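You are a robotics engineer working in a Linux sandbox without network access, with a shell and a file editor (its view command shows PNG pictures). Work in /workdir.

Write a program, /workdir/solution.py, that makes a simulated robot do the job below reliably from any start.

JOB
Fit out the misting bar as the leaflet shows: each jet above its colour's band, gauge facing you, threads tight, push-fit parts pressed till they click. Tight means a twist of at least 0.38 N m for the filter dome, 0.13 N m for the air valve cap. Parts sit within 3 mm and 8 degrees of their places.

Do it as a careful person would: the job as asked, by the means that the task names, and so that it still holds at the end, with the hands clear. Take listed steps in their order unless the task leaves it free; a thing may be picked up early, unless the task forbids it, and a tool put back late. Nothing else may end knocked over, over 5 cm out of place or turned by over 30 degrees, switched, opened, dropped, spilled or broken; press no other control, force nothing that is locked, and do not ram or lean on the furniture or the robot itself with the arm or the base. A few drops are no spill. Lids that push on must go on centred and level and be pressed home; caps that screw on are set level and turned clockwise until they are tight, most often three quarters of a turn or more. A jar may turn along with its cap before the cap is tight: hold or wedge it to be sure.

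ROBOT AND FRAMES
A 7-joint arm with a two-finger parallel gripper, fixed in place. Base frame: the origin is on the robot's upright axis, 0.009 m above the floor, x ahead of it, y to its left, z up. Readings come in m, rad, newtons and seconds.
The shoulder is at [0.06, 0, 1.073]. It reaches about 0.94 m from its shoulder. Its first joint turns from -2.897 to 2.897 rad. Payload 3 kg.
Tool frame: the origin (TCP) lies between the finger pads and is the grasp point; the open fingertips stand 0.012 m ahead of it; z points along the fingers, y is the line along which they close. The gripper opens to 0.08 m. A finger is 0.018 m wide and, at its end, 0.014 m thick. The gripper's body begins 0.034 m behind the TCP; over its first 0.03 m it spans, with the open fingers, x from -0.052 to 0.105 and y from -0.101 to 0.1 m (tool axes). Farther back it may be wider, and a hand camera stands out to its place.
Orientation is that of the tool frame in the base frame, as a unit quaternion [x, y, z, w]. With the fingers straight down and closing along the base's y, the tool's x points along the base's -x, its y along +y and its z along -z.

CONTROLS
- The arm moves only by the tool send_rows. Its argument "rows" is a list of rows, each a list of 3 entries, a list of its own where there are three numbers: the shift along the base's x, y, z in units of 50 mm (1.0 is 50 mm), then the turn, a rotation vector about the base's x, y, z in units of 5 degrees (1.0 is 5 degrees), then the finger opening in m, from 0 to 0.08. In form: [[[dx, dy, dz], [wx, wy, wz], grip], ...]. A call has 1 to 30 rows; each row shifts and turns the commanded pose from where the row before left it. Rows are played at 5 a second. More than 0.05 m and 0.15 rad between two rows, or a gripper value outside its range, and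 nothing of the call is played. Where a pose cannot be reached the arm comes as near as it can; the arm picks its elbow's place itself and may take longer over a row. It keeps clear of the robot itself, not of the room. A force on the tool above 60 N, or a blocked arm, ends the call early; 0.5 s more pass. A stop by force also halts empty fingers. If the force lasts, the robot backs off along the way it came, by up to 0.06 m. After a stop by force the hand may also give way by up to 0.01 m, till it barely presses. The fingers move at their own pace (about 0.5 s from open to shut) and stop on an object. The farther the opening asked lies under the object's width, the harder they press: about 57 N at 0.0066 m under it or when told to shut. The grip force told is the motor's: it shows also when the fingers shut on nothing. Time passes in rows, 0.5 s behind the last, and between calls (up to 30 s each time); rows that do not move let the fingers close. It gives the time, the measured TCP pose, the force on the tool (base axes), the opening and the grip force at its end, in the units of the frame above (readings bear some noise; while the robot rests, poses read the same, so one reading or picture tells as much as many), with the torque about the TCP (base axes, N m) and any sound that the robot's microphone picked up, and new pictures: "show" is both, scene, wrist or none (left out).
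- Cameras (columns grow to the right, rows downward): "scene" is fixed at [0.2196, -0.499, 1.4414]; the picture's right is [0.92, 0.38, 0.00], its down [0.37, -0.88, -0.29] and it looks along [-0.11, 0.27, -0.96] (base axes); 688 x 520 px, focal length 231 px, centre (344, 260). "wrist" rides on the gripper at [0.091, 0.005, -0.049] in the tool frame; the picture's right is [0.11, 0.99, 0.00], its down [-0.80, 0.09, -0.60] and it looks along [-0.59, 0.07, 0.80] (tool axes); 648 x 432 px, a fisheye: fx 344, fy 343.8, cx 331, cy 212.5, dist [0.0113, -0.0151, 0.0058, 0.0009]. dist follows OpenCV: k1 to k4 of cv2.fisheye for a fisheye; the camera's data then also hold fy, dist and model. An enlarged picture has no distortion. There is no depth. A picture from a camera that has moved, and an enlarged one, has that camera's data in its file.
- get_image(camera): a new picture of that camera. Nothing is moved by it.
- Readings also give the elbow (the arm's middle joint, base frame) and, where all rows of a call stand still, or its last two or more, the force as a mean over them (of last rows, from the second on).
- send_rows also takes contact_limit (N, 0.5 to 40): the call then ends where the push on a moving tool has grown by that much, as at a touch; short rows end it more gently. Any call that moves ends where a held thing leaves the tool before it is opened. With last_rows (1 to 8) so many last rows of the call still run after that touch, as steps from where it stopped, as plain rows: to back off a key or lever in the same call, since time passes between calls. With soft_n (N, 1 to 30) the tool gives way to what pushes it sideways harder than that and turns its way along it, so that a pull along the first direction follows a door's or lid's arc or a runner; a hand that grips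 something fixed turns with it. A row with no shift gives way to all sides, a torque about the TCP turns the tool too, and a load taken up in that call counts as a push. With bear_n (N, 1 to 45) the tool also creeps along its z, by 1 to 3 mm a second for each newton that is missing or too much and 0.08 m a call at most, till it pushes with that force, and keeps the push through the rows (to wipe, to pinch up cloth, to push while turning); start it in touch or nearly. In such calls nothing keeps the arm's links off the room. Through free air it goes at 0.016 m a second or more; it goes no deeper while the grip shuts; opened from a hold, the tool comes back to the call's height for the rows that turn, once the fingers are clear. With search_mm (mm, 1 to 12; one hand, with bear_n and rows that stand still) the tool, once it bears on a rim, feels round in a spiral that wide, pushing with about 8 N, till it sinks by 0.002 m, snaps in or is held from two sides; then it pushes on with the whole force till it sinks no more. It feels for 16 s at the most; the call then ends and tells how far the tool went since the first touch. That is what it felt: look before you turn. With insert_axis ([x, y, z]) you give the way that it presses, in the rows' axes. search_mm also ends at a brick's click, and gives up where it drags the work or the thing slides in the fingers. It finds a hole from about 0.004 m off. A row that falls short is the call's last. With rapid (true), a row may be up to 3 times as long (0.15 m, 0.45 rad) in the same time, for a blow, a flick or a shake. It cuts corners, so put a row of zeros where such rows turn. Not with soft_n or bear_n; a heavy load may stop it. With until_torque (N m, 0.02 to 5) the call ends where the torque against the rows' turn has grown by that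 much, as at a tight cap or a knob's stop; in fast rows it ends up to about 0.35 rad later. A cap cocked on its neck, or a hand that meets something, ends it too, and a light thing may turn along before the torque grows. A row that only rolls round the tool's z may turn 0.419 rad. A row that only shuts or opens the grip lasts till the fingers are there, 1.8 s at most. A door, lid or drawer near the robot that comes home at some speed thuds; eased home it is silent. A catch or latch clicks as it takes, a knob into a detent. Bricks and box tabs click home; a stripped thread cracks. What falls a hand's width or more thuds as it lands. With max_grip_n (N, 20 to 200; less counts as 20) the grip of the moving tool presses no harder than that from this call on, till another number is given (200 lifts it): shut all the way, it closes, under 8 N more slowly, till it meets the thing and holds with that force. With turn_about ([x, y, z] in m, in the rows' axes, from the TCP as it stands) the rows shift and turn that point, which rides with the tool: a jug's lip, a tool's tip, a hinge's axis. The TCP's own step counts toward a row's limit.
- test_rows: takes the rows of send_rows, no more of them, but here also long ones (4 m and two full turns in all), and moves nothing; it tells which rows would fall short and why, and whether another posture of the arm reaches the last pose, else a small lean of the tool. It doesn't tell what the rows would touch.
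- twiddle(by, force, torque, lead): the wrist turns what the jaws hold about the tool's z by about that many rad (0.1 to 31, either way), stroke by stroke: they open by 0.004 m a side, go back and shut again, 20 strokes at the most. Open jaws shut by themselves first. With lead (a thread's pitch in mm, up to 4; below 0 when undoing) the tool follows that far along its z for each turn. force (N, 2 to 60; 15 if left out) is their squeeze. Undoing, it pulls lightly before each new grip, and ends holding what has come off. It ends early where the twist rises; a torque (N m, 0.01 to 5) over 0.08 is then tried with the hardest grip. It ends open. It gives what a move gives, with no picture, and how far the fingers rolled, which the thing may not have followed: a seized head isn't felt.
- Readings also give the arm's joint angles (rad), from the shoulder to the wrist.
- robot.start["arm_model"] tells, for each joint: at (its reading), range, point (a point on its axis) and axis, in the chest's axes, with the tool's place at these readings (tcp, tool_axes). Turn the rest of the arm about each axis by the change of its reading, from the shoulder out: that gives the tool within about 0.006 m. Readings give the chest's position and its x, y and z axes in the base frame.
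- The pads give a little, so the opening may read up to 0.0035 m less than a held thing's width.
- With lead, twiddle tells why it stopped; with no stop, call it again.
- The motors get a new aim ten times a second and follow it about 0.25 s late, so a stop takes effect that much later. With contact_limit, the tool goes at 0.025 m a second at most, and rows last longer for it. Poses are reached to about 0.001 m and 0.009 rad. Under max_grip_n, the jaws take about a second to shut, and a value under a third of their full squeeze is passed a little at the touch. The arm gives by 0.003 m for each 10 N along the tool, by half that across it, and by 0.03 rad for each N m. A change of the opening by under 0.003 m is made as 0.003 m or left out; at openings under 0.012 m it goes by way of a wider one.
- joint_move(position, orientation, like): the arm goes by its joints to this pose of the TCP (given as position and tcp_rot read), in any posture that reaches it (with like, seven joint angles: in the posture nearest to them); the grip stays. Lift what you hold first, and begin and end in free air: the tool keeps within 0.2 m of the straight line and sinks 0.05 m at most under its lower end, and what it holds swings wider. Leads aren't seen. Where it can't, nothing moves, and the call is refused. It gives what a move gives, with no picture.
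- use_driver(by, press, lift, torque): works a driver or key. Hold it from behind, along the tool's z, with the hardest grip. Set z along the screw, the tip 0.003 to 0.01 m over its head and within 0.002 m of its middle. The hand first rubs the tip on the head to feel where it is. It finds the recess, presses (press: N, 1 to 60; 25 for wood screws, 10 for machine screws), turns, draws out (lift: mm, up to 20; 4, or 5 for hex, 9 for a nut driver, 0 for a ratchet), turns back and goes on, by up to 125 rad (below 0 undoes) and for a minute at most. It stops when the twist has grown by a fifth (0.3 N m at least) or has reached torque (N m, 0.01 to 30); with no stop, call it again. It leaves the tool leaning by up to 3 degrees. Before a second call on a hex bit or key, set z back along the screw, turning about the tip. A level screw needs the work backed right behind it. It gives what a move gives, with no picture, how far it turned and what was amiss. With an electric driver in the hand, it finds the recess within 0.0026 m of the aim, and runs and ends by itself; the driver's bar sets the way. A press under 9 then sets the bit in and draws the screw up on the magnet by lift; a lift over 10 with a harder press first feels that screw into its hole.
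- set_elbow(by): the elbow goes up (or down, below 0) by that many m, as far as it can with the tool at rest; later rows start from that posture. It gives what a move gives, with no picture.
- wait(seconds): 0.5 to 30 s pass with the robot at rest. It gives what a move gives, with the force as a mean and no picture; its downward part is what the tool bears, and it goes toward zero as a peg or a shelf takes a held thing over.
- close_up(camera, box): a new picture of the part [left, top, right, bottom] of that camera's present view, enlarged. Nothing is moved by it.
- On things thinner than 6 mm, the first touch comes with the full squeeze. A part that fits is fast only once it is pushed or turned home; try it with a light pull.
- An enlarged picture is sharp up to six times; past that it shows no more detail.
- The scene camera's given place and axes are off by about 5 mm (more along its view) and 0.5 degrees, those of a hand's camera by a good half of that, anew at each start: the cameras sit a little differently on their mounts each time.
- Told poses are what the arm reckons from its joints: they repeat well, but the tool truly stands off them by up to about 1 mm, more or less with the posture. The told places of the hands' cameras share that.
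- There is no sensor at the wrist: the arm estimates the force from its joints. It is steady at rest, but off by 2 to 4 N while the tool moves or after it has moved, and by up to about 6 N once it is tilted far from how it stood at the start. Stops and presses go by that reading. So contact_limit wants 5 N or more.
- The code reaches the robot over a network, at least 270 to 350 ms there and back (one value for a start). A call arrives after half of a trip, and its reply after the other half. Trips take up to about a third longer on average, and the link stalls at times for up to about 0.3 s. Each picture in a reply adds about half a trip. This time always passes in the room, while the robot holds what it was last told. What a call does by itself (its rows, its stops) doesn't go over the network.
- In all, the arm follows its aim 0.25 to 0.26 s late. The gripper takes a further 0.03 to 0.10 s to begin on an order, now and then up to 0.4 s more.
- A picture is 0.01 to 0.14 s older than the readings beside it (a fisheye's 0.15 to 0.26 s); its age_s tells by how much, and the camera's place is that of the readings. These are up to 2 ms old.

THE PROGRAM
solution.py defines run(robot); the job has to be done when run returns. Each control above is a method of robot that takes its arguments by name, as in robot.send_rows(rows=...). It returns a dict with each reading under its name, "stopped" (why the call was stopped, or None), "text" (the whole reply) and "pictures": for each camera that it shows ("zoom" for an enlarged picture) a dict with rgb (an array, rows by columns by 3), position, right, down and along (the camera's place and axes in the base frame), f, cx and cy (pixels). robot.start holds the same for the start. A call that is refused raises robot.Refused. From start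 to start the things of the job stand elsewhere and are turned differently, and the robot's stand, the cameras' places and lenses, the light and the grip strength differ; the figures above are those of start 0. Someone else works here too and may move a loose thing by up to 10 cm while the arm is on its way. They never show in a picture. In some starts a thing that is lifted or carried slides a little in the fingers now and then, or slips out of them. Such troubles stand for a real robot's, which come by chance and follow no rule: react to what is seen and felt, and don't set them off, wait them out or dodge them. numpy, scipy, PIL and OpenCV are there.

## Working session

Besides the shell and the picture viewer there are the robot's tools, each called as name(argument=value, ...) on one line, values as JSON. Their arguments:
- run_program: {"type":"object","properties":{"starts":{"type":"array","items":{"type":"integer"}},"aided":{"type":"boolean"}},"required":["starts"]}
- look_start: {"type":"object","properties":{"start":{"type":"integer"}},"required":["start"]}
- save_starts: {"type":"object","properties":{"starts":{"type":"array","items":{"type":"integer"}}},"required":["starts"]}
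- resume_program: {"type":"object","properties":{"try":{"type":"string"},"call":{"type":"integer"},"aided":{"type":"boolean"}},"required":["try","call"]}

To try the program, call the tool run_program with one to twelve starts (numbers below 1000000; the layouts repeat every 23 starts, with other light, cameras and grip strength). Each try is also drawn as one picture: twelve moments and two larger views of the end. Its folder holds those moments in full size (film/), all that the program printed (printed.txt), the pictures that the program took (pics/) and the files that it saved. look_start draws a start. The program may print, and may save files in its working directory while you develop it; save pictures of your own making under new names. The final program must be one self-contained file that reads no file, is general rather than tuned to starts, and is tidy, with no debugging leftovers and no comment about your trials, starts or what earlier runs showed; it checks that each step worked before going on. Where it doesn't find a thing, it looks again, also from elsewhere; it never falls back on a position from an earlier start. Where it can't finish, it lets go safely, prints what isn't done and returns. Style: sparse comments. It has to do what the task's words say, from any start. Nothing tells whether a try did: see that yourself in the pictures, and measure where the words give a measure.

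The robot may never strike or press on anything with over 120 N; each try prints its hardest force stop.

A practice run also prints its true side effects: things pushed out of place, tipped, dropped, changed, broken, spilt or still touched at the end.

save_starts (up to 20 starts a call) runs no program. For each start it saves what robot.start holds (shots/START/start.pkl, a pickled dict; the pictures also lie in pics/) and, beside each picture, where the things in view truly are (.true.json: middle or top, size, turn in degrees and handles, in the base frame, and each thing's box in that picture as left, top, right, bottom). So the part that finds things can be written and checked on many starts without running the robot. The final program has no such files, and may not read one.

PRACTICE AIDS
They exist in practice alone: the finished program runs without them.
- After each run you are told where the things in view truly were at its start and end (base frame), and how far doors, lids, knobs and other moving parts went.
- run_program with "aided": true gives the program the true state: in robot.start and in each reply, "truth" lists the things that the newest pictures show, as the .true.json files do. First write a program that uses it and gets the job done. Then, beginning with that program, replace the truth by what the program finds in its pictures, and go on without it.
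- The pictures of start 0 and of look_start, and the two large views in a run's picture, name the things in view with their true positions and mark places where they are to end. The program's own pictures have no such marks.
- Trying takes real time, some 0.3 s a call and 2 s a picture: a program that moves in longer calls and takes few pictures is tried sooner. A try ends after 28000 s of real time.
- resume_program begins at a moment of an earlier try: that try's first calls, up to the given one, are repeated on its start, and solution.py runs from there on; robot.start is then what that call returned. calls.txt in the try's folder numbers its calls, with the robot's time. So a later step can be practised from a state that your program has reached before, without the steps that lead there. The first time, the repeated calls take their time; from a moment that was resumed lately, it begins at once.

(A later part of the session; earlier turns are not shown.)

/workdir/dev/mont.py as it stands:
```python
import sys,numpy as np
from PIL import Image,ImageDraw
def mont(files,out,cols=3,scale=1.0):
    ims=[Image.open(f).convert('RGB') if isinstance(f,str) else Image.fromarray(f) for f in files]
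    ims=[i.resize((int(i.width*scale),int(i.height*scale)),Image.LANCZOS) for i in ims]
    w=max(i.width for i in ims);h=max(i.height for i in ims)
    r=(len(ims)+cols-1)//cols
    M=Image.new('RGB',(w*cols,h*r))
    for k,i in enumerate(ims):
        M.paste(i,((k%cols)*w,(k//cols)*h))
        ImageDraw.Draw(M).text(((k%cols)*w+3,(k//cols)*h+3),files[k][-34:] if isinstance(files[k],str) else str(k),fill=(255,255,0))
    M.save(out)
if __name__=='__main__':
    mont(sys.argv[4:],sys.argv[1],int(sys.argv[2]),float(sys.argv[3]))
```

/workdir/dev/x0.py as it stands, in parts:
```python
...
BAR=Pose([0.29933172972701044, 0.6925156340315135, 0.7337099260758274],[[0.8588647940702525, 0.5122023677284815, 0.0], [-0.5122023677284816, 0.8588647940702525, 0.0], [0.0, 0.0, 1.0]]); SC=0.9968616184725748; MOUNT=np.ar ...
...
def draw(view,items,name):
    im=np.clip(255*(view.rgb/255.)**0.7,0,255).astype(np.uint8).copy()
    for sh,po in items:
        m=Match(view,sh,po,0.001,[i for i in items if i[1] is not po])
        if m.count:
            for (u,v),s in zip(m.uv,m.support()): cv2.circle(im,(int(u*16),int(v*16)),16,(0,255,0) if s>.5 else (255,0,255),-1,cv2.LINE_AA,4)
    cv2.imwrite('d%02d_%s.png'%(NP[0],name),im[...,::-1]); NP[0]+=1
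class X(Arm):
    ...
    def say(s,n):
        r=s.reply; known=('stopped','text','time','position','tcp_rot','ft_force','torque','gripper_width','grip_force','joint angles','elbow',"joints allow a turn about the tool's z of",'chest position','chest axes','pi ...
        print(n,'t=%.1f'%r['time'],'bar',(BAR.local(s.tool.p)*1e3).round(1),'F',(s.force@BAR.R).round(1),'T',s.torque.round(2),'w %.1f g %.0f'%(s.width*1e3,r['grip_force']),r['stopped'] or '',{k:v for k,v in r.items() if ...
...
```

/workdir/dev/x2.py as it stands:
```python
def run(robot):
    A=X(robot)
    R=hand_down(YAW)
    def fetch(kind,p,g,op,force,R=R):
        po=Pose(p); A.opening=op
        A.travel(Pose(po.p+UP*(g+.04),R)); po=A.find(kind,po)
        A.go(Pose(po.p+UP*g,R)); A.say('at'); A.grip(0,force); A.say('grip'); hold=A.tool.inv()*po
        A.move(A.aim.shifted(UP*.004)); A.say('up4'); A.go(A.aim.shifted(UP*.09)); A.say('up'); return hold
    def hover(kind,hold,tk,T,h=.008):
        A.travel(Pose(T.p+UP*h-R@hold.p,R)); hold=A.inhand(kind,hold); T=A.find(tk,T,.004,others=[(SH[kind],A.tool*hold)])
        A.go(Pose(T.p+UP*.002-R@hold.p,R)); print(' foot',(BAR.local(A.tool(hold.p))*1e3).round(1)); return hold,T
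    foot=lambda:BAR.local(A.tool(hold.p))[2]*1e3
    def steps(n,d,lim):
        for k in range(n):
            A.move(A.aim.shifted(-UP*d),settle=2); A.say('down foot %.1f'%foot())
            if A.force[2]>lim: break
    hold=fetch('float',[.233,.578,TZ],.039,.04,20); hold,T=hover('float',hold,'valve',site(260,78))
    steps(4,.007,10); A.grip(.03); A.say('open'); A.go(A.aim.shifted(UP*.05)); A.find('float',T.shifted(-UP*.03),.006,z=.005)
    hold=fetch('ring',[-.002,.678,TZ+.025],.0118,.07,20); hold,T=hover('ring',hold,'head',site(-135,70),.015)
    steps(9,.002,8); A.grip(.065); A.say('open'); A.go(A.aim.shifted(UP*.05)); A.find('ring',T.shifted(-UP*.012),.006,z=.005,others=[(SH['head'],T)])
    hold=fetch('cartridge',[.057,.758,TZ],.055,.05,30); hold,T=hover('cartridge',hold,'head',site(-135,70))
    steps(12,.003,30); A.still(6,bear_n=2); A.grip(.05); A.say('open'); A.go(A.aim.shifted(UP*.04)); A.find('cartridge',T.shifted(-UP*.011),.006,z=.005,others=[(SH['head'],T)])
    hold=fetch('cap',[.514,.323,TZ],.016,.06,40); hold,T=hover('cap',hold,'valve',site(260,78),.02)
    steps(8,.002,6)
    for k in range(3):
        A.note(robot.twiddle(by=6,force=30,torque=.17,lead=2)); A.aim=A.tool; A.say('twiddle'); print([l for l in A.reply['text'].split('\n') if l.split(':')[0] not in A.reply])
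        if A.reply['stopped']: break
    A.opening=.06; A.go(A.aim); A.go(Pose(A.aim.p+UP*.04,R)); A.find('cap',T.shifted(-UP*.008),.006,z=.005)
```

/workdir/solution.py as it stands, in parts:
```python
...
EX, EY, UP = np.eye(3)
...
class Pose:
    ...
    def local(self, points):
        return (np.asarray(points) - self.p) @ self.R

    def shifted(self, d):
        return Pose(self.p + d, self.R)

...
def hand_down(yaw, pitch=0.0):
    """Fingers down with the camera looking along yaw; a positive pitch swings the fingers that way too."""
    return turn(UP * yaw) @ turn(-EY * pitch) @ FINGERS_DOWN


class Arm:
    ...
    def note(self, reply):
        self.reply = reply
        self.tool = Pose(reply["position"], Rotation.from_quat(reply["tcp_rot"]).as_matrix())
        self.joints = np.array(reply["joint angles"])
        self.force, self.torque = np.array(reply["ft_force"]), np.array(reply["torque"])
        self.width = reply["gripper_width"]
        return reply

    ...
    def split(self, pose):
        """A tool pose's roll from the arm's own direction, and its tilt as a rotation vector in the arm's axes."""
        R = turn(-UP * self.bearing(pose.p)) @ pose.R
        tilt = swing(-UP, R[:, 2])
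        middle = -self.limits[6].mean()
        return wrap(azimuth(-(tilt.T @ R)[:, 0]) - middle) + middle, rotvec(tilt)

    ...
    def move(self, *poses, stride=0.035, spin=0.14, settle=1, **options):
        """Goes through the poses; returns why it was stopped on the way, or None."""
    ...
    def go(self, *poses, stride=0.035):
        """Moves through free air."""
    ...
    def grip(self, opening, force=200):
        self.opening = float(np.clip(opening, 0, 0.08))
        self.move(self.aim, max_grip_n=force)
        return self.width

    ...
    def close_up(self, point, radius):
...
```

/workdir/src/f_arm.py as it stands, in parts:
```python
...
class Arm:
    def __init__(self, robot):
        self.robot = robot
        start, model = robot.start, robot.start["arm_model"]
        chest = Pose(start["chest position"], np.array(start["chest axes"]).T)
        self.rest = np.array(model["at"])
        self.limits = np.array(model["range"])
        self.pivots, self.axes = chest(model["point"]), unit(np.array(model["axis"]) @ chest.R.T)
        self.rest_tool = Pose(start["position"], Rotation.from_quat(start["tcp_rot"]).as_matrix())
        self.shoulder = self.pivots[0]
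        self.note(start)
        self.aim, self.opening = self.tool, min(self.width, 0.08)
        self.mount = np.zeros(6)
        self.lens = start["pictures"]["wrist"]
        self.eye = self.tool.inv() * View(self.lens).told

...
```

View /tmp/a.png

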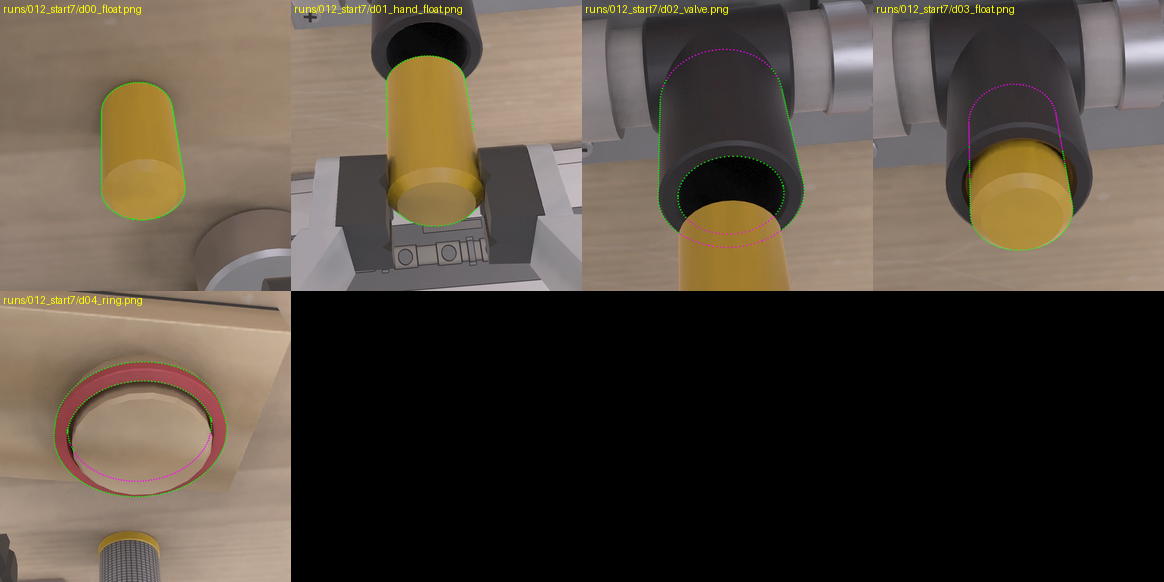

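```bash
cd /workdir && sed -i "s/TZ+.025\],.0118,/TZ+.025],.008,/" dev/x2.py && cat src/*.py dev/x0.py dev/x2.py > solution.py
```

```text
(no output)
```

run_program(starts=[7])

```text
start 7: the program crashed; ended at 41 s after 23 calls; force stops 0; side effects: none; picture: runs/013_start7/film.png
truly, at the start (base frame, m): seal ring middle [-0.002, 0.678, 0.76], turned -56.0 degrees; valve float middle [0.233, 0.578, 0.751], turned -162.0 degrees; mesh cartridge middle [0.057, 0.758, 0.763], turned 35.0 degrees; filter dome middle [0.206, 0.485, 0.758], turned 119.0 degrees; air valve cap middle [0.514, 0.323, 0.745], turned 36.0 degrees; small pressure gauge middle [0.24, 0.661, 0.748], turned -33.0 degrees; mist riser middle [0.365, 0.556, 0.777], turned 63.0 degrees; mist riser middle [0.414, 0.523, 0.777], turned -44.0 degrees; mist riser middle [0.464, 0.489, 0.777], turned -176.0 degrees; mist riser middle [0.514, 0.456, 0.777], turned 96.0 degrees; blue jet middle [0.4, 0.368, 0.741], turned 83.0 degrees; orange jet middle [0.439, 0.383, 0.741], turned 123.0 degrees; green jet middle [0.542, 0.51, 0.749], turned -102.0 degrees; red jet middle [0.444, 0.569, 0.749], turned 115.0 degrees; mist spreader middle [0.607, 0.425, 0.742], turned 85.0 degrees; mist spreader middle [0.292, 0.405, 0.742], turned -153.0 degrees
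truly, at the end (base frame, m): seal ring middle [-0.002, 0.678, 0.76], turned -57.0 degrees; valve float middle [0.521, 0.561, 0.803], turned -162.0 degrees; mesh cartridge middle [0.057, 0.758, 0.763], turned 35.0 degrees; filter dome middle [0.206, 0.485, 0.758], turned 119.0 degrees; air valve cap middle [0.514, 0.323, 0.745], turned 36.0 degrees; small pressure gauge middle [0.24, 0.661, 0.748], turned -33.0 degrees; mist riser middle [0.365, 0.556, 0.777], turned 63.0 degrees; mist riser middle [0.414, 0.523, 0.777], turned -44.0 degrees; mist riser middle [0.464, 0.489, 0.777], turned -176.0 degrees; mist riser middle [0.514, 0.456, 0.777], turned 96.0 degrees; blue jet middle [0.4, 0.368, 0.741], turned 83.0 degrees; orange jet middle [0.439, 0.383, 0.741], turned 123.0 degrees; green jet middle [0.542, 0.51, 0.749], turned -102.0 degrees; red jet middle [0.444, 0.569, 0.749], turned 115.0 degrees; mist spreader middle [0.607, 0.425, 0.742], turned 85.0 degrees; mist spreader middle [-0.002, 0.577, 0.742], turned 101.0 degrees
 found float [   3.  -131.7    0.1] 1.0
at t=6.3 bar [   3.2 -131.4   38.5] F [-1.1  0.9  1.5] T [-0.21 -0.06  0.1 ] w 40.0 g 0  
grip t=8.9 bar [   3.2 -131.4   38.6] F [-1.1  0.9  1.5] T [-0.22 -0.07  0.1 ] w 19.0 g 16  
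up4 t=10.1 bar [   3.1 -131.2   43.1] F [-1.2  1.8 -0.5] T [-0.35 -0.04 -0.08] w 19.0 g 16  
up t=11.9 bar [   3.6 -131.6  132.9] F [-0.7  0.4  0.1] T [-0.18  0.02 -0.06] w 19.0 g 16  
 inhand float [ 0.25 -0.16 -0.17] [0.2 0.3] 1.0
 found valve [259.1  -0.6  78.4] 0.83
 foot [258.6   0.1  80.3]
down foot 73.5 t=19.9 bar [259.2   0.5 111.9] F [-1.6  0.9  1.6] T [-0.32  0.    0.17] w 19.0 g 16  
down foot 65.9 t=21.2 bar [258.8   0.5 104.3] F [-1.4 -0.   1.4] T [-0.15 -0.06  0.15] w 19.0 g 16  
down foot 59.1 t=22.7 bar [258.9   0.7  97.5] F [-1.3  0.8  1. ] T [-0.22 -0.09  0.13] w 19.0 g 16  
down foot 52.7 t=24.1 bar [259.    0.9  91.1] F [-1.2  0.   1.1] T [-0.1  -0.01  0.14] w 19.0 g 16  
open t=25.6 bar [259.    0.9  91. ] F [-1.1 -0.1  1.3] T [-0.09 -0.01  0.14] w 30.0 g 0  
 found float [258.9   0.6  52.2] 0.54
 found ring [-250.7 -166.    25.2] 0.8
at t=35.5 bar [-250.8 -165.3   33.4] F [-0.6 -0.2  1.2] T [-0.1   0.06  0.22] w 70.0 g 0  
grip t=38.0 bar [-250.7 -165.2   33.4] F [-0.7 -0.3  1.3] T [-0.11  0.06  0.21] w 52.1 g 16  
up4 t=39.1 bar [-250.8 -165.3   36.8] F [ 0.   0.6 -0.5] T [-0.15  0.19  0.07] w 52.1 g 16  
Traceback (most recent call last):
  File "solution.py", line 735, in run
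    hold=fetch('ring',[-.002,.678,TZ+.025],.008,.07,20); hold,T=hover('ring',hold,'head',site(-135,70),.015)
  File "solution.py", line 724, in fetch
    A.move(A.aim.shifted(UP*.004)); A.say('up4'); A.go(A.aim.shifted(UP*.09)); A.say('up'); return hold
                                                  ~~~~^^^^^^^^^^^^^^^^^^^^^^^
  File "solution.py", line 653, in go
    raise Setback(f"the arm did not get through ({stopped or 'out of reach'})")
<run_path>.Setback: the arm did not get through (stopped in row 3: the held thing left the tool; the commanded pose is now the measured one)
```

```bash
cd /workdir && sed -n 15,36p runs/013_start7/printed.txt; python dev/mont.py /tmp/a.png 4 .45 $(ls runs/013_start7/d*.png | tail -n +5)
```

```text
 found ring [-250.7 -166.    25.2] 0.8
at t=35.5 bar [-250.8 -165.3   33.4] F [-0.6 -0.2  1.2] T [-0.1   0.06  0.22] w 70.0 g 0  
grip t=38.0 bar [-250.7 -165.2   33.4] F [-0.7 -0.3  1.3] T [-0.11  0.06  0.21] w 52.1 g 16  
up4 t=39.1 bar [-250.8 -165.3   36.8] F [ 0.   0.6 -0.5] T [-0.15  0.19  0.07] w 52.1 g 16  
Traceback (most recent call last):
  File "solution.py", line 735, in run
    hold=fetch('ring',[-.002,.678,TZ+.025],.008,.07,20); hold,T=hover('ring',hold,'head',site(-135,70),.015)
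  File "solution.py", line 724, in fetch
    A.move(A.aim.shifted(UP*.004)); A.say('up4'); A.go(A.aim.shifted(UP*.09)); A.say('up'); return hold
                                                  ~~~~^^^^^^^^^^^^^^^^^^^^^^^
  File "solution.py", line 653, in go
    raise Setback(f"the arm did not get through ({stopped or 'out of reach'})")
<run_path>.Setback: the arm did not get through (stopped in row 3: the held thing left the tool; the commanded pose is now the measured one)
```

View /tmp/a.png

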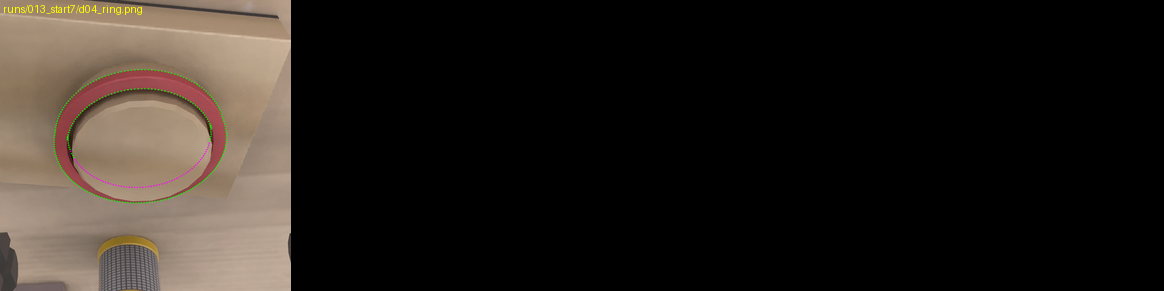

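```bash
cd /workdir && tail -6 runs/013_start7/calls.txt | cut -c1-200; cat > dev/x3.py <<'EOF'
def run(robot):
    print(robot.start.keys())
    A=X(robot)
    A.opening=.07; A.aim=A.tool; R=hand_down(YAW)
    def pic(): draw(A.close_up(A.tool([0,0,.01]),.05),[],'p')
    pic(); A.grip(0,20); A.say('grip'); pic()
    for d in (.003,.003,.004,.01,.03):
        A.move(A.aim.shifted(UP*d),stride=.005); A.say('up'); pic()
    A.move(A.aim.shifted(UP*.05)); A.say('up'); pic()
EOF
cat src/*.py dev/x0.py dev/x3.py > solution.py
```

```text
18 33.4 s send_rows
19 33.7 s close_up
20 35.5 s send_rows
21 38.0 s send_rows
22 39.1 s send_rows
23 40.6 s send_rows
```

resume_program(try="013_start7", call=20)

```text
start 7: the program crashed; ended at 36 s after 0 calls; force stops 0; side effects: the hand isn't clear of mb seal; picture: runs/014_start7/film.png
truly, at the start (base frame, m): seal ring middle [-0.002, 0.678, 0.76], turned -56.0 degrees; valve float middle [0.233, 0.578, 0.751], turned -162.0 degrees; mesh cartridge middle [0.057, 0.758, 0.763], turned 35.0 degrees; filter dome middle [0.206, 0.485, 0.758], turned 119.0 degrees; air valve cap middle [0.514, 0.323, 0.745], turned 36.0 degrees; small pressure gauge middle [0.24, 0.661, 0.748], turned -33.0 degrees; mist riser middle [0.365, 0.556, 0.777], turned 63.0 degrees; mist riser middle [0.414, 0.523, 0.777], turned -44.0 degrees; mist riser middle [0.464, 0.489, 0.777], turned -176.0 degrees; mist riser middle [0.514, 0.456, 0.777], turned 96.0 degrees; blue jet middle [0.4, 0.368, 0.741], turned 83.0 degrees; orange jet middle [0.439, 0.383, 0.741], turned 123.0 degrees; green jet middle [0.542, 0.51, 0.749], turned -102.0 degrees; red jet middle [0.444, 0.569, 0.749], turned 115.0 degrees; mist spreader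 middle [0.607, 0.425, 0.742], turned 85.0 degrees; mist spreader middle [0.292, 0.405, 0.742], turned -153.0 degrees
truly, at the end (base frame, m): seal ring middle [-0.002, 0.678, 0.76], turned -56.0 degrees; valve float middle [0.521, 0.561, 0.803], turned -162.0 degrees; mesh cartridge middle [0.057, 0.758, 0.763], turned 35.0 degrees; filter dome middle [0.206, 0.485, 0.758], turned 119.0 degrees; air valve cap middle [0.514, 0.323, 0.745], turned 36.0 degrees; small pressure gauge middle [0.24, 0.661, 0.748], turned -33.0 degrees; mist riser middle [0.365, 0.556, 0.777], turned 63.0 degrees; mist riser middle [0.414, 0.523, 0.777], turned -44.0 degrees; mist riser middle [0.464, 0.489, 0.777], turned -176.0 degrees; mist riser middle [0.514, 0.456, 0.777], turned 96.0 degrees; blue jet middle [0.4, 0.368, 0.741], turned 83.0 degrees; orange jet middle [0.439, 0.383, 0.741], turned 123.0 degrees; green jet middle [0.542, 0.51, 0.749], turned -102.0 degrees; red jet middle [0.444, 0.569, 0.749], turned 115.0 degrees; mist spreader middle [0.607, 0.425, 0.742], turned 85.0 degrees; mist spreader middle [-0.002, 0.577, 0.742], turned 101.0 degrees
dict_keys(['stopped', 'text', 'time', 'position', 'tcp_rot', 'ft_force', 'mean force', 'torque', 'gripper_width', 'grip_force', 'joint angles', 'elbow', "joints allow a turn about the tool's z of", 'chest position', 'chest axes', 'pictures', 'arm_model'])
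Traceback (most recent call last):
  File "solution.py", line 719, in run
    A=X(robot)
  File "solution.py", line 697, in __init__
    Arm.__init__(s,robot); s.mount=MOUNT
    ~~~~~~~~~~~~^^^^^^^^^
  File "solution.py", line 562, in __init__
    self.lens = start["pictures"]["wrist"]
                ~~~~~~~~~~~~~~~~~^^^^^^^^^
KeyError: 'wrist'
```

```bash
cd /workdir && python - <<'EOF'
import pickle
st=pickle.load(open('/workdir/shots/7/start.pkl','rb')); m=st['arm_model']; print({k:m[k] for k in ('tcp','tool_axes','range')},st['position'],st['tcp_rot'],st['chest position'])
s=open('src/f_arm.py').read()
s=s.replace('self.lens = start["pictures"]["wrist"]','self.lens = robot.get_image(camera="wrist")["pictures"]["wrist"]')
s=s.replace('''Pose(start["position"], Rotation.from_quat(start["tcp_rot"]).as_matrix())
        self.shoulder''','''chest * Pose(model["tcp"], np.array(model["tool_axes"]).T)
        self.shoulder''')
open('src/f_arm.py','w').write(s)
EOF
sed -i 's/    print(robot.start.keys())/    A=X(robot); f=A.forward(A.joints)[0]; print(f.p-A.tool.p,rotvec(f.R@A.tool.R.T))/' dev/x3.py; cat src/*.py dev/x0.py dev/x3.py > solution.py
```

```text
{'tcp': [0.4165, 0.3745, -0.0638], 'tool_axes': [[-1.0, 0.0012, -0.0009], [0.0012, 1.0, 0.0004], [0.0009, 0.0004, -1.0]], 'range': [[-2.86234, 2.86234], [-1.72788, 1.72788], [-2.86234, 2.86234], [0.10472, 3.03687], [-2.86234, 2.86234], [-0.57596, 3.12414], [-3.64774, 2.07694]]} [0.4164, 0.3745, 1.0093] [0.001, 1.0, 0.0, 0.001] [0.0001, 0.0, 1.0731]
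```

resume_program(try="013_start7", call=20)

```text
start 7: the program ran to its end; ended at 53 s after 17 calls; force stops 0; side effects: mb seal is still touched; picture: runs/015_start7/film.png
truly, at the start (base frame, m): seal ring middle [-0.002, 0.678, 0.76], turned -56.0 degrees; valve float middle [0.233, 0.578, 0.751], turned -162.0 degrees; mesh cartridge middle [0.057, 0.758, 0.763], turned 35.0 degrees; filter dome middle [0.206, 0.485, 0.758], turned 119.0 degrees; air valve cap middle [0.514, 0.323, 0.745], turned 36.0 degrees; small pressure gauge middle [0.24, 0.661, 0.748], turned -33.0 degrees; mist riser middle [0.365, 0.556, 0.777], turned 63.0 degrees; mist riser middle [0.414, 0.523, 0.777], turned -44.0 degrees; mist riser middle [0.464, 0.489, 0.777], turned -176.0 degrees; mist riser middle [0.514, 0.456, 0.777], turned 96.0 degrees; blue jet middle [0.4, 0.368, 0.741], turned 83.0 degrees; orange jet middle [0.439, 0.383, 0.741], turned 123.0 degrees; green jet middle [0.542, 0.51, 0.749], turned -102.0 degrees; red jet middle [0.444, 0.569, 0.749], turned 115.0 degrees; mist spreader middle [0.607, 0.425, 0.742], turned 85.0 degrees; mist spreader middle [0.292, 0.405, 0.742], turned -153.0 degrees
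truly, at the end (base frame, m): seal ring middle [0.0, 0.681, 0.856], turned -63.0 degrees; valve float middle [0.521, 0.561, 0.803], turned -162.0 degrees; mesh cartridge middle [0.057, 0.758, 0.763], turned 35.0 degrees; filter dome middle [0.206, 0.485, 0.758], turned 119.0 degrees; air valve cap middle [0.514, 0.323, 0.745], turned 36.0 degrees; small pressure gauge middle [0.24, 0.661, 0.748], turned -33.0 degrees; mist riser middle [0.365, 0.556, 0.777], turned 63.0 degrees; mist riser middle [0.414, 0.523, 0.777], turned -44.0 degrees; mist riser middle [0.464, 0.489, 0.777], turned -176.0 degrees; mist riser middle [0.514, 0.456, 0.777], turned 96.0 degrees; blue jet middle [0.4, 0.368, 0.741], turned 83.0 degrees; orange jet middle [0.439, 0.383, 0.741], turned 123.0 degrees; green jet middle [0.542, 0.51, 0.749], turned -102.0 degrees; red jet middle [0.444, 0.569, 0.749], turned 115.0 degrees; mist spreader middle [0.607, 0.425, 0.742], turned 85.0 degrees; mist spreader middle [0.292, 0.405, 0.742], turned -153.0 degrees
[0.0004 0.0005 0.0006] [ 0.0002  0.0003 -0.0023]
grip t=39.5 bar [-250.8 -165.3   33.3] F [-0.7 -0.2  1.2] T [-0.12  0.05  0.22] w 52.1 g 17  
up t=41.2 bar [-250.6 -165.2   36.7] F [-0.7 -0.3 -0.3] T [-0.07 -0.01  0.13] w 52.1 g 16  
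up t=43.1 bar [-250.9 -165.5   39.2] F [-0.7 -0.  -0.6] T [-0.14  0.01  0.08] w 52.1 g 16  
up t=45.4 bar [-251.1 -164.7   45.1] F [-0.1 -0.1  4.9] T [-0.29 -0.09  0.1 ] w 34.7 g 1  
up t=47.2 bar [-251.  -165.5   53.1] F [-1.2  1.1  0.8] T [-0.24 -0.14 -0.06] w 23.8 g 17  
up t=49.9 bar [-251.3 -165.6   83.5] F [-1.6  0.7 -0.2] T [-0.22 -0.06 -0.12] w 23.8 g 17  
up t=52.0 bar [-250.3 -165.5  133.4] F [0.1 0.3 0.4] T [-0.15  0.    0.13] w 23.8 g 17
```

```bash
cd /workdir && python dev/mont.py /tmp/a.png 4 .5 runs/015_start7/d*.png
```

```text
(no output)
```

View /tmp/a.png

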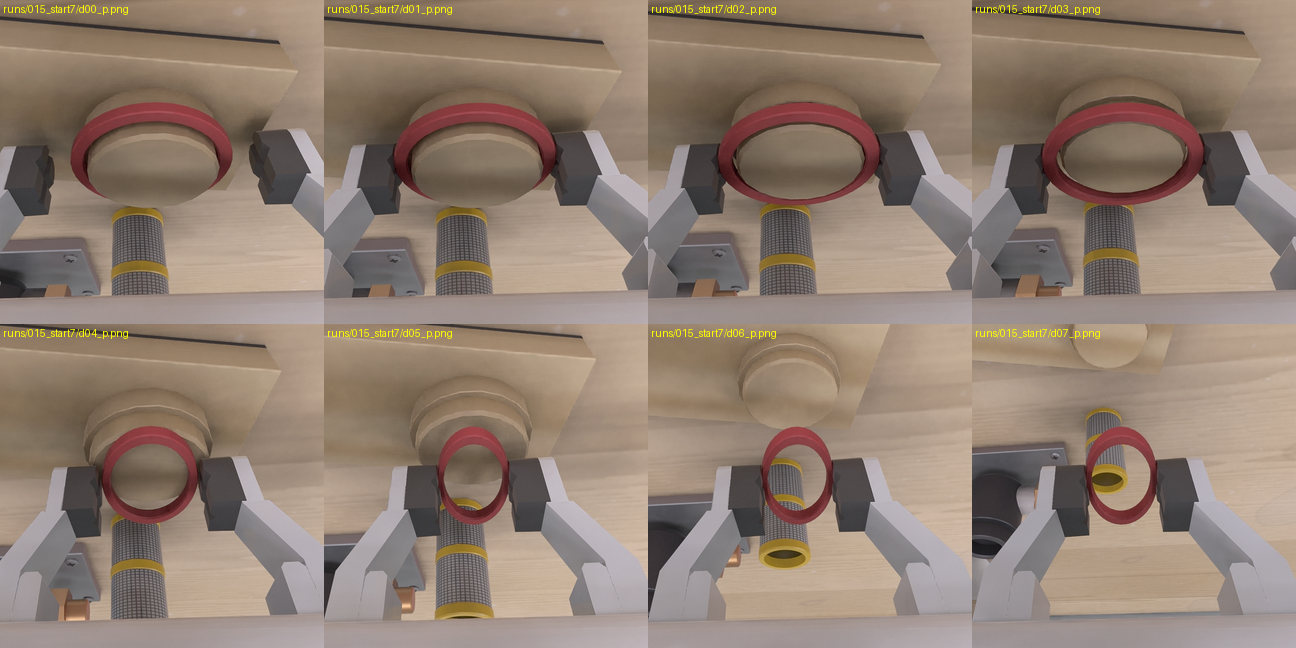

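```bash
cd /workdir && python - <<'EOF'
s=open('dev/x2.py').read()
s=s.replace("def fetch(kind,p,g,op,force,R=R):","def fetch(kind,p,g,op,force,R=R,to=0):").replace("A.grip(0,force)","A.grip(to,force)")
s=s.replace(".008,.07,20)",".0095,.07,200,to=.0513)")
s='\n'.join(l for l in s.split('\n') if "'float'" not in l)
open('dev/x2.py','w').write(s)
EOF
cat src/*.py dev/x0.py dev/x2.py > solution.py
```

```text
(no output)
```

run_program(starts=[7])

```text
start 7: the program crashed; ended at 12 s after 7 calls; force stops 0; side effects: none; picture: runs/016_start7/film.png
truly, at the start (base frame, m): seal ring middle [-0.002, 0.678, 0.76], turned -56.0 degrees; valve float middle [0.233, 0.578, 0.751], turned -162.0 degrees; mesh cartridge middle [0.057, 0.758, 0.763], turned 35.0 degrees; filter dome middle [0.206, 0.485, 0.758], turned 119.0 degrees; air valve cap middle [0.514, 0.323, 0.745], turned 36.0 degrees; small pressure gauge middle [0.24, 0.661, 0.748], turned -33.0 degrees; mist riser middle [0.365, 0.556, 0.777], turned 63.0 degrees; mist riser middle [0.414, 0.523, 0.777], turned -44.0 degrees; mist riser middle [0.464, 0.489, 0.777], turned -176.0 degrees; mist riser middle [0.514, 0.456, 0.777], turned 96.0 degrees; blue jet middle [0.4, 0.368, 0.741], turned 83.0 degrees; orange jet middle [0.439, 0.383, 0.741], turned 123.0 degrees; green jet middle [0.542, 0.51, 0.749], turned -102.0 degrees; red jet middle [0.444, 0.569, 0.749], turned 115.0 degrees; mist spreader middle [0.607, 0.425, 0.742], turned 85.0 degrees; mist spreader middle [0.292, 0.405, 0.742], turned -153.0 degrees
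truly, at the end (base frame, m): seal ring middle [-0.003, 0.673, 0.763], turned -43.0 degrees; valve float middle [0.233, 0.578, 0.751], turned -162.0 degrees; mesh cartridge middle [0.057, 0.758, 0.763], turned 35.0 degrees; filter dome middle [0.206, 0.485, 0.758], turned 119.0 degrees; air valve cap middle [0.514, 0.323, 0.745], turned 36.0 degrees; small pressure gauge middle [0.24, 0.661, 0.748], turned -33.0 degrees; mist riser middle [0.365, 0.556, 0.777], turned 63.0 degrees; mist riser middle [0.414, 0.523, 0.777], turned -44.0 degrees; mist riser middle [0.464, 0.489, 0.777], turned -176.0 degrees; mist riser middle [0.514, 0.456, 0.777], turned 96.0 degrees; blue jet middle [0.4, 0.368, 0.741], turned 83.0 degrees; orange jet middle [0.439, 0.383, 0.741], turned 123.0 degrees; green jet middle [0.542, 0.51, 0.749], turned -102.0 degrees; red jet middle [0.444, 0.569, 0.749], turned 115.0 degrees; mist spreader middle [0.607, 0.425, 0.742], turned 85.0 degrees; mist spreader middle [-0.002, 0.577, 0.742], turned 101.0 degrees
 found ring [-250.3 -166.    25.2] 0.8
at t=8.3 bar [-250.2 -166.6   34.6] F [-0.7  0.8  1.5] T [-0.18 -0.06  0.19] w 70.0 g 0  
grip t=9.5 bar [-250.2 -166.6   34.7] F [-0.8  0.7  1.4] T [-0.16 -0.04  0.21] w 52.4 g 8  
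up4 t=10.7 bar [-249.9 -166.2   38.6] F [-0.4  0.  -0.1] T [-0.22  0.02  0.09] w 52.4 g 8  
Traceback (most recent call last):
  File "solution.py", line 733, in run
    hold=fetch('ring',[-.002,.678,TZ+.025],.0095,.07,200,to=.0513); hold,T=hover('ring',hold,'head',site(-135,70),.015)
  File "solution.py", line 724, in fetch
    A.move(A.aim.shifted(UP*.004)); A.say('up4'); A.go(A.aim.shifted(UP*.09)); A.say('up'); return hold
                                                  ~~~~^^^^^^^^^^^^^^^^^^^^^^^
  File "solution.py", line 653, in go
    raise Setback(f"the arm did not get through ({stopped or 'out of reach'})")
<run_path>.Setback: the arm did not get through (stopped in row 2: the held thing left the tool; the commanded pose is now the measured one)
```

```bash
cd /workdir && sed -n 1,40p runs/016_start7/printed.txt; python dev/mont.py /tmp/a.png 4 .45 $(ls runs/016_start7/d*.png)
```

```text
 found ring [-250.3 -166.    25.2] 0.8
at t=8.3 bar [-250.2 -166.6   34.6] F [-0.7  0.8  1.5] T [-0.18 -0.06  0.19] w 70.0 g 0  
grip t=9.5 bar [-250.2 -166.6   34.7] F [-0.8  0.7  1.4] T [-0.16 -0.04  0.21] w 52.4 g 8  
up4 t=10.7 bar [-249.9 -166.2   38.6] F [-0.4  0.  -0.1] T [-0.22  0.02  0.09] w 52.4 g 8  
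Traceback (most recent call last):
  File "solution.py", line 733, in run
    hold=fetch('ring',[-.002,.678,TZ+.025],.0095,.07,200,to=.0513); hold,T=hover('ring',hold,'head',site(-135,70),.015)
  File "solution.py", line 724, in fetch
    A.move(A.aim.shifted(UP*.004)); A.say('up4'); A.go(A.aim.shifted(UP*.09)); A.say('up'); return hold
                                                  ~~~~^^^^^^^^^^^^^^^^^^^^^^^
  File "solution.py", line 653, in go
    raise Setback(f"the arm did not get through ({stopped or 'out of reach'})")
<run_path>.Setback: the arm did not get through (stopped in row 2: the held thing left the tool; the commanded pose is now the measured one)
```

View /tmp/a.png

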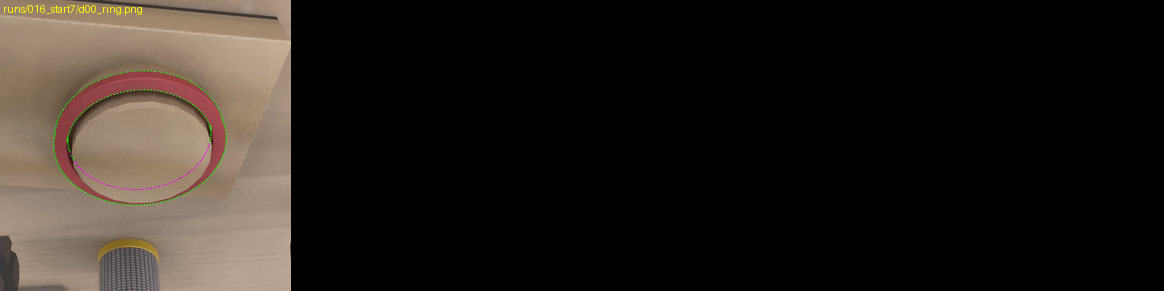

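```bash
cd /workdir && cat runs/016_start7/calls.txt; cat > dev/x3.py <<'EOF'
def run(robot):
    A=X(robot)
    A.opening=.07; A.aim=A.tool; R=hand_down(YAW); home=A.aim.shifted(-UP*.002); A.go(home)
    def pic(): draw(A.close_up(A.tool([0,0,.01]),.05),[],'p')
    for op in (.046,.049,.051,.052):
        A.grip(op,20); A.say('grip')
        for d in (.006,.002,.002,.002):
            A.move(A.aim.shifted(UP*d),stride=.002); A.say('up')
        pic(); A.move(A.aim.shifted(UP*.03)); A.say('far'); A.note(robot.wait(seconds=5)); A.say('wait'); pic()
        A.move(home.shifted(UP*.009),stride=.01); A.grip(.056); A.grip(.07); A.move(home); pic()
EOF
cat src/*.py dev/x0.py dev/x3.py > solution.py
```

```text
1 0.2 s get_image
2 6.1 s send_rows
3 6.5 s close_up
4 8.3 s send_rows
5 9.5 s send_rows
6 10.7 s send_rows
7 11.8 s send_rows
```

resume_program(try="016_start7", call=4)

```text
start 7: the program ran to its end; ended at 98 s after 58 calls; force stops 0; side effects: the hand isn't clear of mb seal; picture: runs/017_start7/film.png
truly, at the start (base frame, m): seal ring middle [-0.002, 0.678, 0.76], turned -56.0 degrees; valve float middle [0.233, 0.578, 0.751], turned -162.0 degrees; mesh cartridge middle [0.057, 0.758, 0.763], turned 35.0 degrees; filter dome middle [0.206, 0.485, 0.758], turned 119.0 degrees; air valve cap middle [0.514, 0.323, 0.745], turned 36.0 degrees; small pressure gauge middle [0.24, 0.661, 0.748], turned -33.0 degrees; mist riser middle [0.365, 0.556, 0.777], turned 63.0 degrees; mist riser middle [0.414, 0.523, 0.777], turned -44.0 degrees; mist riser middle [0.464, 0.489, 0.777], turned -176.0 degrees; mist riser middle [0.514, 0.456, 0.777], turned 96.0 degrees; blue jet middle [0.4, 0.368, 0.741], turned 83.0 degrees; orange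 jet middle [0.439, 0.383, 0.741], turned 123.0 degrees; green jet middle [0.542, 0.51, 0.749], turned -102.0 degrees; red jet middle [0.444, 0.569, 0.749], turned 115.0 degrees; mist spreader middle [0.607, 0.425, 0.742], turned 85.0 degrees; mist spreader middle [0.292, 0.405, 0.742], turned -153.0 degrees
truly, at the end (base frame, m): seal ring middle [0.001, 0.676, 0.763], turned -53.0 degrees; valve float middle [0.233, 0.578, 0.751], turned -162.0 degrees; mesh cartridge middle [0.057, 0.758, 0.763], turned 35.0 degrees; filter dome middle [0.206, 0.485, 0.758], turned 119.0 degrees; air valve cap middle [0.514, 0.323, 0.745], turned 36.0 degrees; small pressure gauge middle [0.24, 0.661, 0.748], turned -33.0 degrees; mist riser middle [0.365, 0.556, 0.777], turned 63.0 degrees; mist riser middle [0.414, 0.523, 0.777], turned -44.0 degrees; mist riser middle [0.464, 0.489, 0.777], turned -176.0 degrees; mist riser middle [0.514, 0.456, 0.777], turned 96.0 degrees; blue jet middle [0.4, 0.368, 0.741], turned 83.0 degrees; orange jet middle [0.439, 0.383, 0.741], turned 123.0 degrees; green jet middle [0.542, 0.51, 0.749], turned -102.0 degrees; red jet middle [0.444, 0.569, 0.749], turned 115.0 degrees; mist spreader middle [0.607, 0.425, 0.742], turned 85.0 degrees; mist spreader middle [-0.002, 0.577, 0.742], turned 101.0 degrees
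.21 -0.02  0.03] w 45.6 g 0 stopped in row 2: the held thing left the tool; the commanded pose is now the measured one {'stopped in row 2': 'the held thing left the tool; the commanded pose is now the measured one'}
up t=17.1 bar [-250.2 -165.5   43. ] F [-0.9  0.9 -0.6] T [-0.21  0.02  0.04] w 45.6 g 0  
up t=18.3 bar [-250.1 -165.7   44.9] F [-0.7  1.2 -0.8] T [-0.29  0.07  0.  ] w 45.6 g 0  
far t=20.0 bar [-250.  -165.3   75. ] F [-0.3  0.2  1.6] T [-0.14 -0.09  0.22] w 45.6 g 0  
wait t=25.9 bar [-250.1 -165.4   74.8] F [-0.3  0.2  1.7] T [-0.15 -0.08  0.23] w 45.6 g 0  
grip t=34.9 bar [-250.2 -166.6   33.1] F [-1.7  0.4  4.2] T [-0.08 -0.24  0.18] w 50.3 g 9  
up t=36.5 bar [-250.5 -167.1   38.1] F [-0.5  0.1 -0.3] T [ 0.05 -0.05 -0.02] w 48.7 g 0  
up t=37.7 bar [-250.6 -167.2   39.9] F [ 0.1  0.2 -0.3] T [0.04 0.07 0.08] w 48.7 g 0  
up t=39.0 bar [-250.7 -167.2   42. ] F [ 0.2  0.3 -0.9] T [-0.02  0.13  0.02] w 48.7 g 0  
up t=40.2 bar [-250.7 -167.2   44.2] F [ 0.5  0.3 -1. ] T [-0.09  0.16  0.02] w 48.7 g 0  
far t=41.9 bar [-250.3 -166.9   73.8] F [0.4 1.4 0.9] T [-0.26  0.16  0.1 ] w 48.7 g 0  
wait t=47.8 bar [-250.2 -166.9   73.7] F [0.3 1.4 0.9] T [-0.26  0.16  0.08] w 48.7 g 0  
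grip t=56.6 bar [-250.1 -167.3   32.9] F [-0.5 -0.1  3.1] T [-0.22 -0.06  0.18] w 51.0 g 2  
up t=58.2 bar [-250.2 -166.7   38.5] F [-1.4  0.1 -0.2] T [-0.16 -0.05 -0.02] w 50.7 g 0  
up t=59.4 bar [-250.  -166.9   40.4] F [-1.3 -0.3  0. ] T [-0.03 -0.07 -0.05] w 50.7 g 0  
up t=60.6 bar [-250.3 -166.9   42.4] F [-1.4 -0.5 -0.6] T [ 0.02 -0.06 -0.05] w 50.7 g 0  
up t=61.9 bar [-250.2 -166.8   44.4] F [-1.6 -0.8  0. ] T [ 0.   -0.14 -0.04] w 50.7 g 0  
far t=63.6 bar [-250.1 -166.8   73.9] F [ 0.1 -0.1  0.8] T [-0.12 -0.09  0.04] w 50.7 g 0  
wait t=69.4 bar [-250.2 -167.    73.8] F [ 0.1 -0.1  0.9] T [-0.11 -0.09  0.03] w 50.7 g 0  
grip t=78.4 bar [-250.5 -167.1   32.4] F [-0.6 -0.1  4.3] T [-0.08 -0.04  0.15] w 51.7 g 0  
up t=80.0 bar [-250.4 -167.1   37.5] F [-1.   0.1 -0.4] T [ 0.03 -0.07 -0.09] w 51.7 g 0  
up t=81.2 bar [-250.5 -167.2   39.9] F [-0.8 -0.  -0.7] T [ 0.02 -0.08 -0.09] w 51.7 g 0  
up t=82.5 bar [-250.4 -167.2   41.9] F [-1.3 -0.  -1.1] T [ 0.01 -0.08 -0.08] w 51.7 g 0  
up t=83.7 bar [-250.3 -167.2   43.8] F [-0.9  0.2 -0.9] T [ 0.03 -0.04 -0.04] w 51.7 g 0  
far t=85.4 bar [-250.2 -167.    74.1] F [-0.1  1.5  0.4] T [-0.11  0.24  0.05] w 51.7 g 0  
wait t=91.2 bar [-250.3 -166.9   74.1] F [-0.   1.6  0.2] T [-0.12  0.24  0.05] w 51.7 g 0
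```

```bash
cd /workdir && python dev/mont.py /tmp/a.png 6 .4 runs/017_start7/d*.png;  head -8 runs/017_start7/printed.txt
```

```text
grip t=12.6 bar [-249.9 -165.8   32.8] F [-0.7  0.6  2.1] T [-0.18 -0.12  0.19] w 52.1 g 17  
up t=14.7 bar [-250.2 -165.5   38.8] F [-0.7  1.2  0.4] T [-0.25 -0.03  0.08] w 51.9 g 20  
up t=15.8 bar [-250.  -165.6   41. ] F [-1.   0.7  0. ] T [-0.21 -0.02  0.03] w 45.6 g 0 stopped in row 2: the held thing left the tool; the commanded pose is now the measured one {'stopped in row 2': 'the held thing left the tool; the commanded pose is now the measured one'}
up t=17.1 bar [-250.2 -165.5   43. ] F [-0.9  0.9 -0.6] T [-0.21  0.02  0.04] w 45.6 g 0  
up t=18.3 bar [-250.1 -165.7   44.9] F [-0.7  1.2 -0.8] T [-0.29  0.07  0.  ] w 45.6 g 0  
far t=20.0 bar [-250.  -165.3   75. ] F [-0.3  0.2  1.6] T [-0.14 -0.09  0.22] w 45.6 g 0  
wait t=25.9 bar [-250.1 -165.4   74.8] F [-0.3  0.2  1.7] T [-0.15 -0.08  0.23] w 45.6 g 0  
grip t=34.9 bar [-250.2 -166.6   33.1] F [-1.7  0.4  4.2] T [-0.08 -0.24  0.18] w 50.3 g 9  
```

View /tmp/a.png

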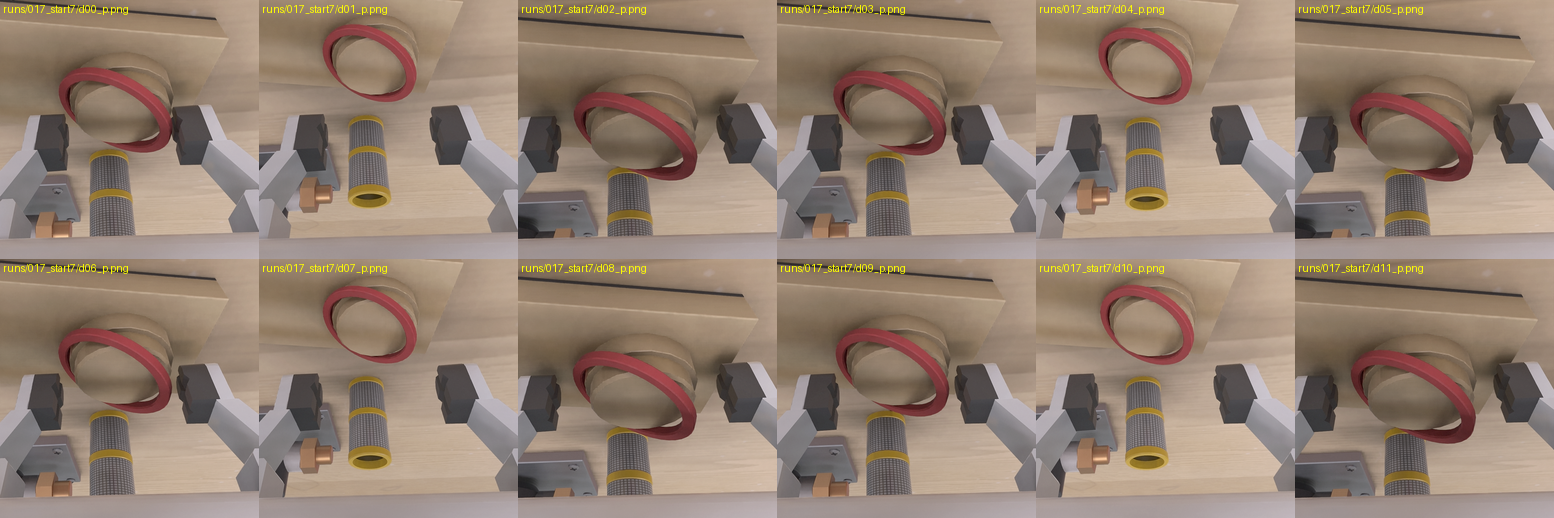

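```bash
cd /workdir && cat > dev/x3.py <<'EOF'
def run(robot):
    A=X(robot)
    A.opening=.07; A.aim=A.tool; R=hand_down(YAW); home=A.aim.shifted(-UP*.002); A.go(home)
    def pic(): draw(A.close_up(A.tool([0,0,.01]),.05),[],'p')
    def say(n): print(n,'z %.1f w %.1f g %.1f'%(BAR.local(A.tool.p)[2]*1e3,A.width*1e3,A.reply['grip_force']),'LEFT' if A.reply['stopped'] else '',end='; ')
    for op in (.0527,.0523,.0518):
        A.grip(op,20); say('\ngrip')
        for d in (.006,.002,.004):
            A.move(A.aim.shifted(UP*d),stride=.001); say('up')
        pic(); A.move(A.aim.shifted(UP*.005)); say('far'); A.note(robot.wait(seconds=5)); say('wait'); pic()
        A.move(home.shifted(UP*.006),stride=.002); A.grip(.056); A.grip(.07); A.move(home); pic()
EOF
cat src/*.py dev/x0.py dev/x3.py > solution.py
```

```text
(no output)
```

resume_program(try="016_start7", call=4)

```text
start 7: the program ran to its end; ended at 77 s after 41 calls; force stops 0; side effects: mb seal is still touched; picture: runs/018_start7/film.png
truly, at the start (base frame, m): seal ring middle [-0.002, 0.678, 0.76], turned -56.0 degrees; valve float middle [0.233, 0.578, 0.751], turned -162.0 degrees; mesh cartridge middle [0.057, 0.758, 0.763], turned 35.0 degrees; filter dome middle [0.206, 0.485, 0.758], turned 119.0 degrees; air valve cap middle [0.514, 0.323, 0.745], turned 36.0 degrees; small pressure gauge middle [0.24, 0.661, 0.748], turned -33.0 degrees; mist riser middle [0.365, 0.556, 0.777], turned 63.0 degrees; mist riser middle [0.414, 0.523, 0.777], turned -44.0 degrees; mist riser middle [0.464, 0.489, 0.777], turned -176.0 degrees; mist riser middle [0.514, 0.456, 0.777], turned 96.0 degrees; blue jet middle [0.4, 0.368, 0.741], turned 83.0 degrees; orange jet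 middle [0.439, 0.383, 0.741], turned 123.0 degrees; green jet middle [0.542, 0.51, 0.749], turned -102.0 degrees; red jet middle [0.444, 0.569, 0.749], turned 115.0 degrees; mist spreader middle [0.607, 0.425, 0.742], turned 85.0 degrees; mist spreader middle [0.292, 0.405, 0.742], turned -153.0 degrees
truly, at the end (base frame, m): seal ring middle [-0.011, 0.686, 0.771], turned -64.0 degrees; valve float middle [0.233, 0.578, 0.751], turned -162.0 degrees; mesh cartridge middle [0.057, 0.758, 0.763], turned 35.0 degrees; filter dome middle [0.206, 0.485, 0.758], turned 119.0 degrees; air valve cap middle [0.514, 0.323, 0.745], turned 36.0 degrees; small pressure gauge middle [0.24, 0.661, 0.748], turned -33.0 degrees; mist riser middle [0.365, 0.556, 0.777], turned 63.0 degrees; mist riser middle [0.414, 0.523, 0.777], turned -44.0 degrees; mist riser middle [0.464, 0.489, 0.777], turned -176.0 degrees; mist riser middle [0.514, 0.456, 0.777], turned 96.0 degrees; blue jet middle [0.4, 0.368, 0.741], turned 83.0 degrees; orange jet middle [0.439, 0.383, 0.741], turned 123.0 degrees; green jet middle [0.542, 0.51, 0.749], turned -102.0 degrees; red jet middle [0.444, 0.569, 0.749], turned 115.0 degrees; mist spreader middle [0.607, 0.425, 0.742], turned 85.0 degrees; mist spreader middle [-0.002, 0.577, 0.742], turned 101.0 degrees

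grip z 32.8 w 52.6 g 3.7 ; up z 38.6 w 52.6 g 3.7 ; up z 40.7 w 52.4 g 2.3 ; up z 44.5 w 52.1 g 0.5 ; far z 49.4 w 52.1 g 0.6 ; wait z 49.4 w 52.1 g 0.1 ; 
grip z 32.5 w 52.6 g 5.7 ; up z 38.7 w 52.4 g 4.2 LEFT; up z 41.2 w 51.9 g 2.5 LEFT; up z 45.0 w 51.7 g 1.0 ; far z 50.1 w 51.7 g 0.3 ; wait z 50.0 w 51.7 g 1.0 ; 
grip z 32.8 w 51.7 g 54.3 ; up z 34.2 w 51.7 g 54.1 LEFT; up z 36.2 w 51.7 g 54.1 ; up z 39.8 w 51.2 g 0.1 ; far z 45.8 w 51.2 g 0.0 ; wait z 45.6 w 51.2 g 0.1 ;
```

```bash
cd /workdir && python dev/mont.py /tmp/a.png 6 .4 runs/018_start7/d*.png
```

```text
(no output)
```

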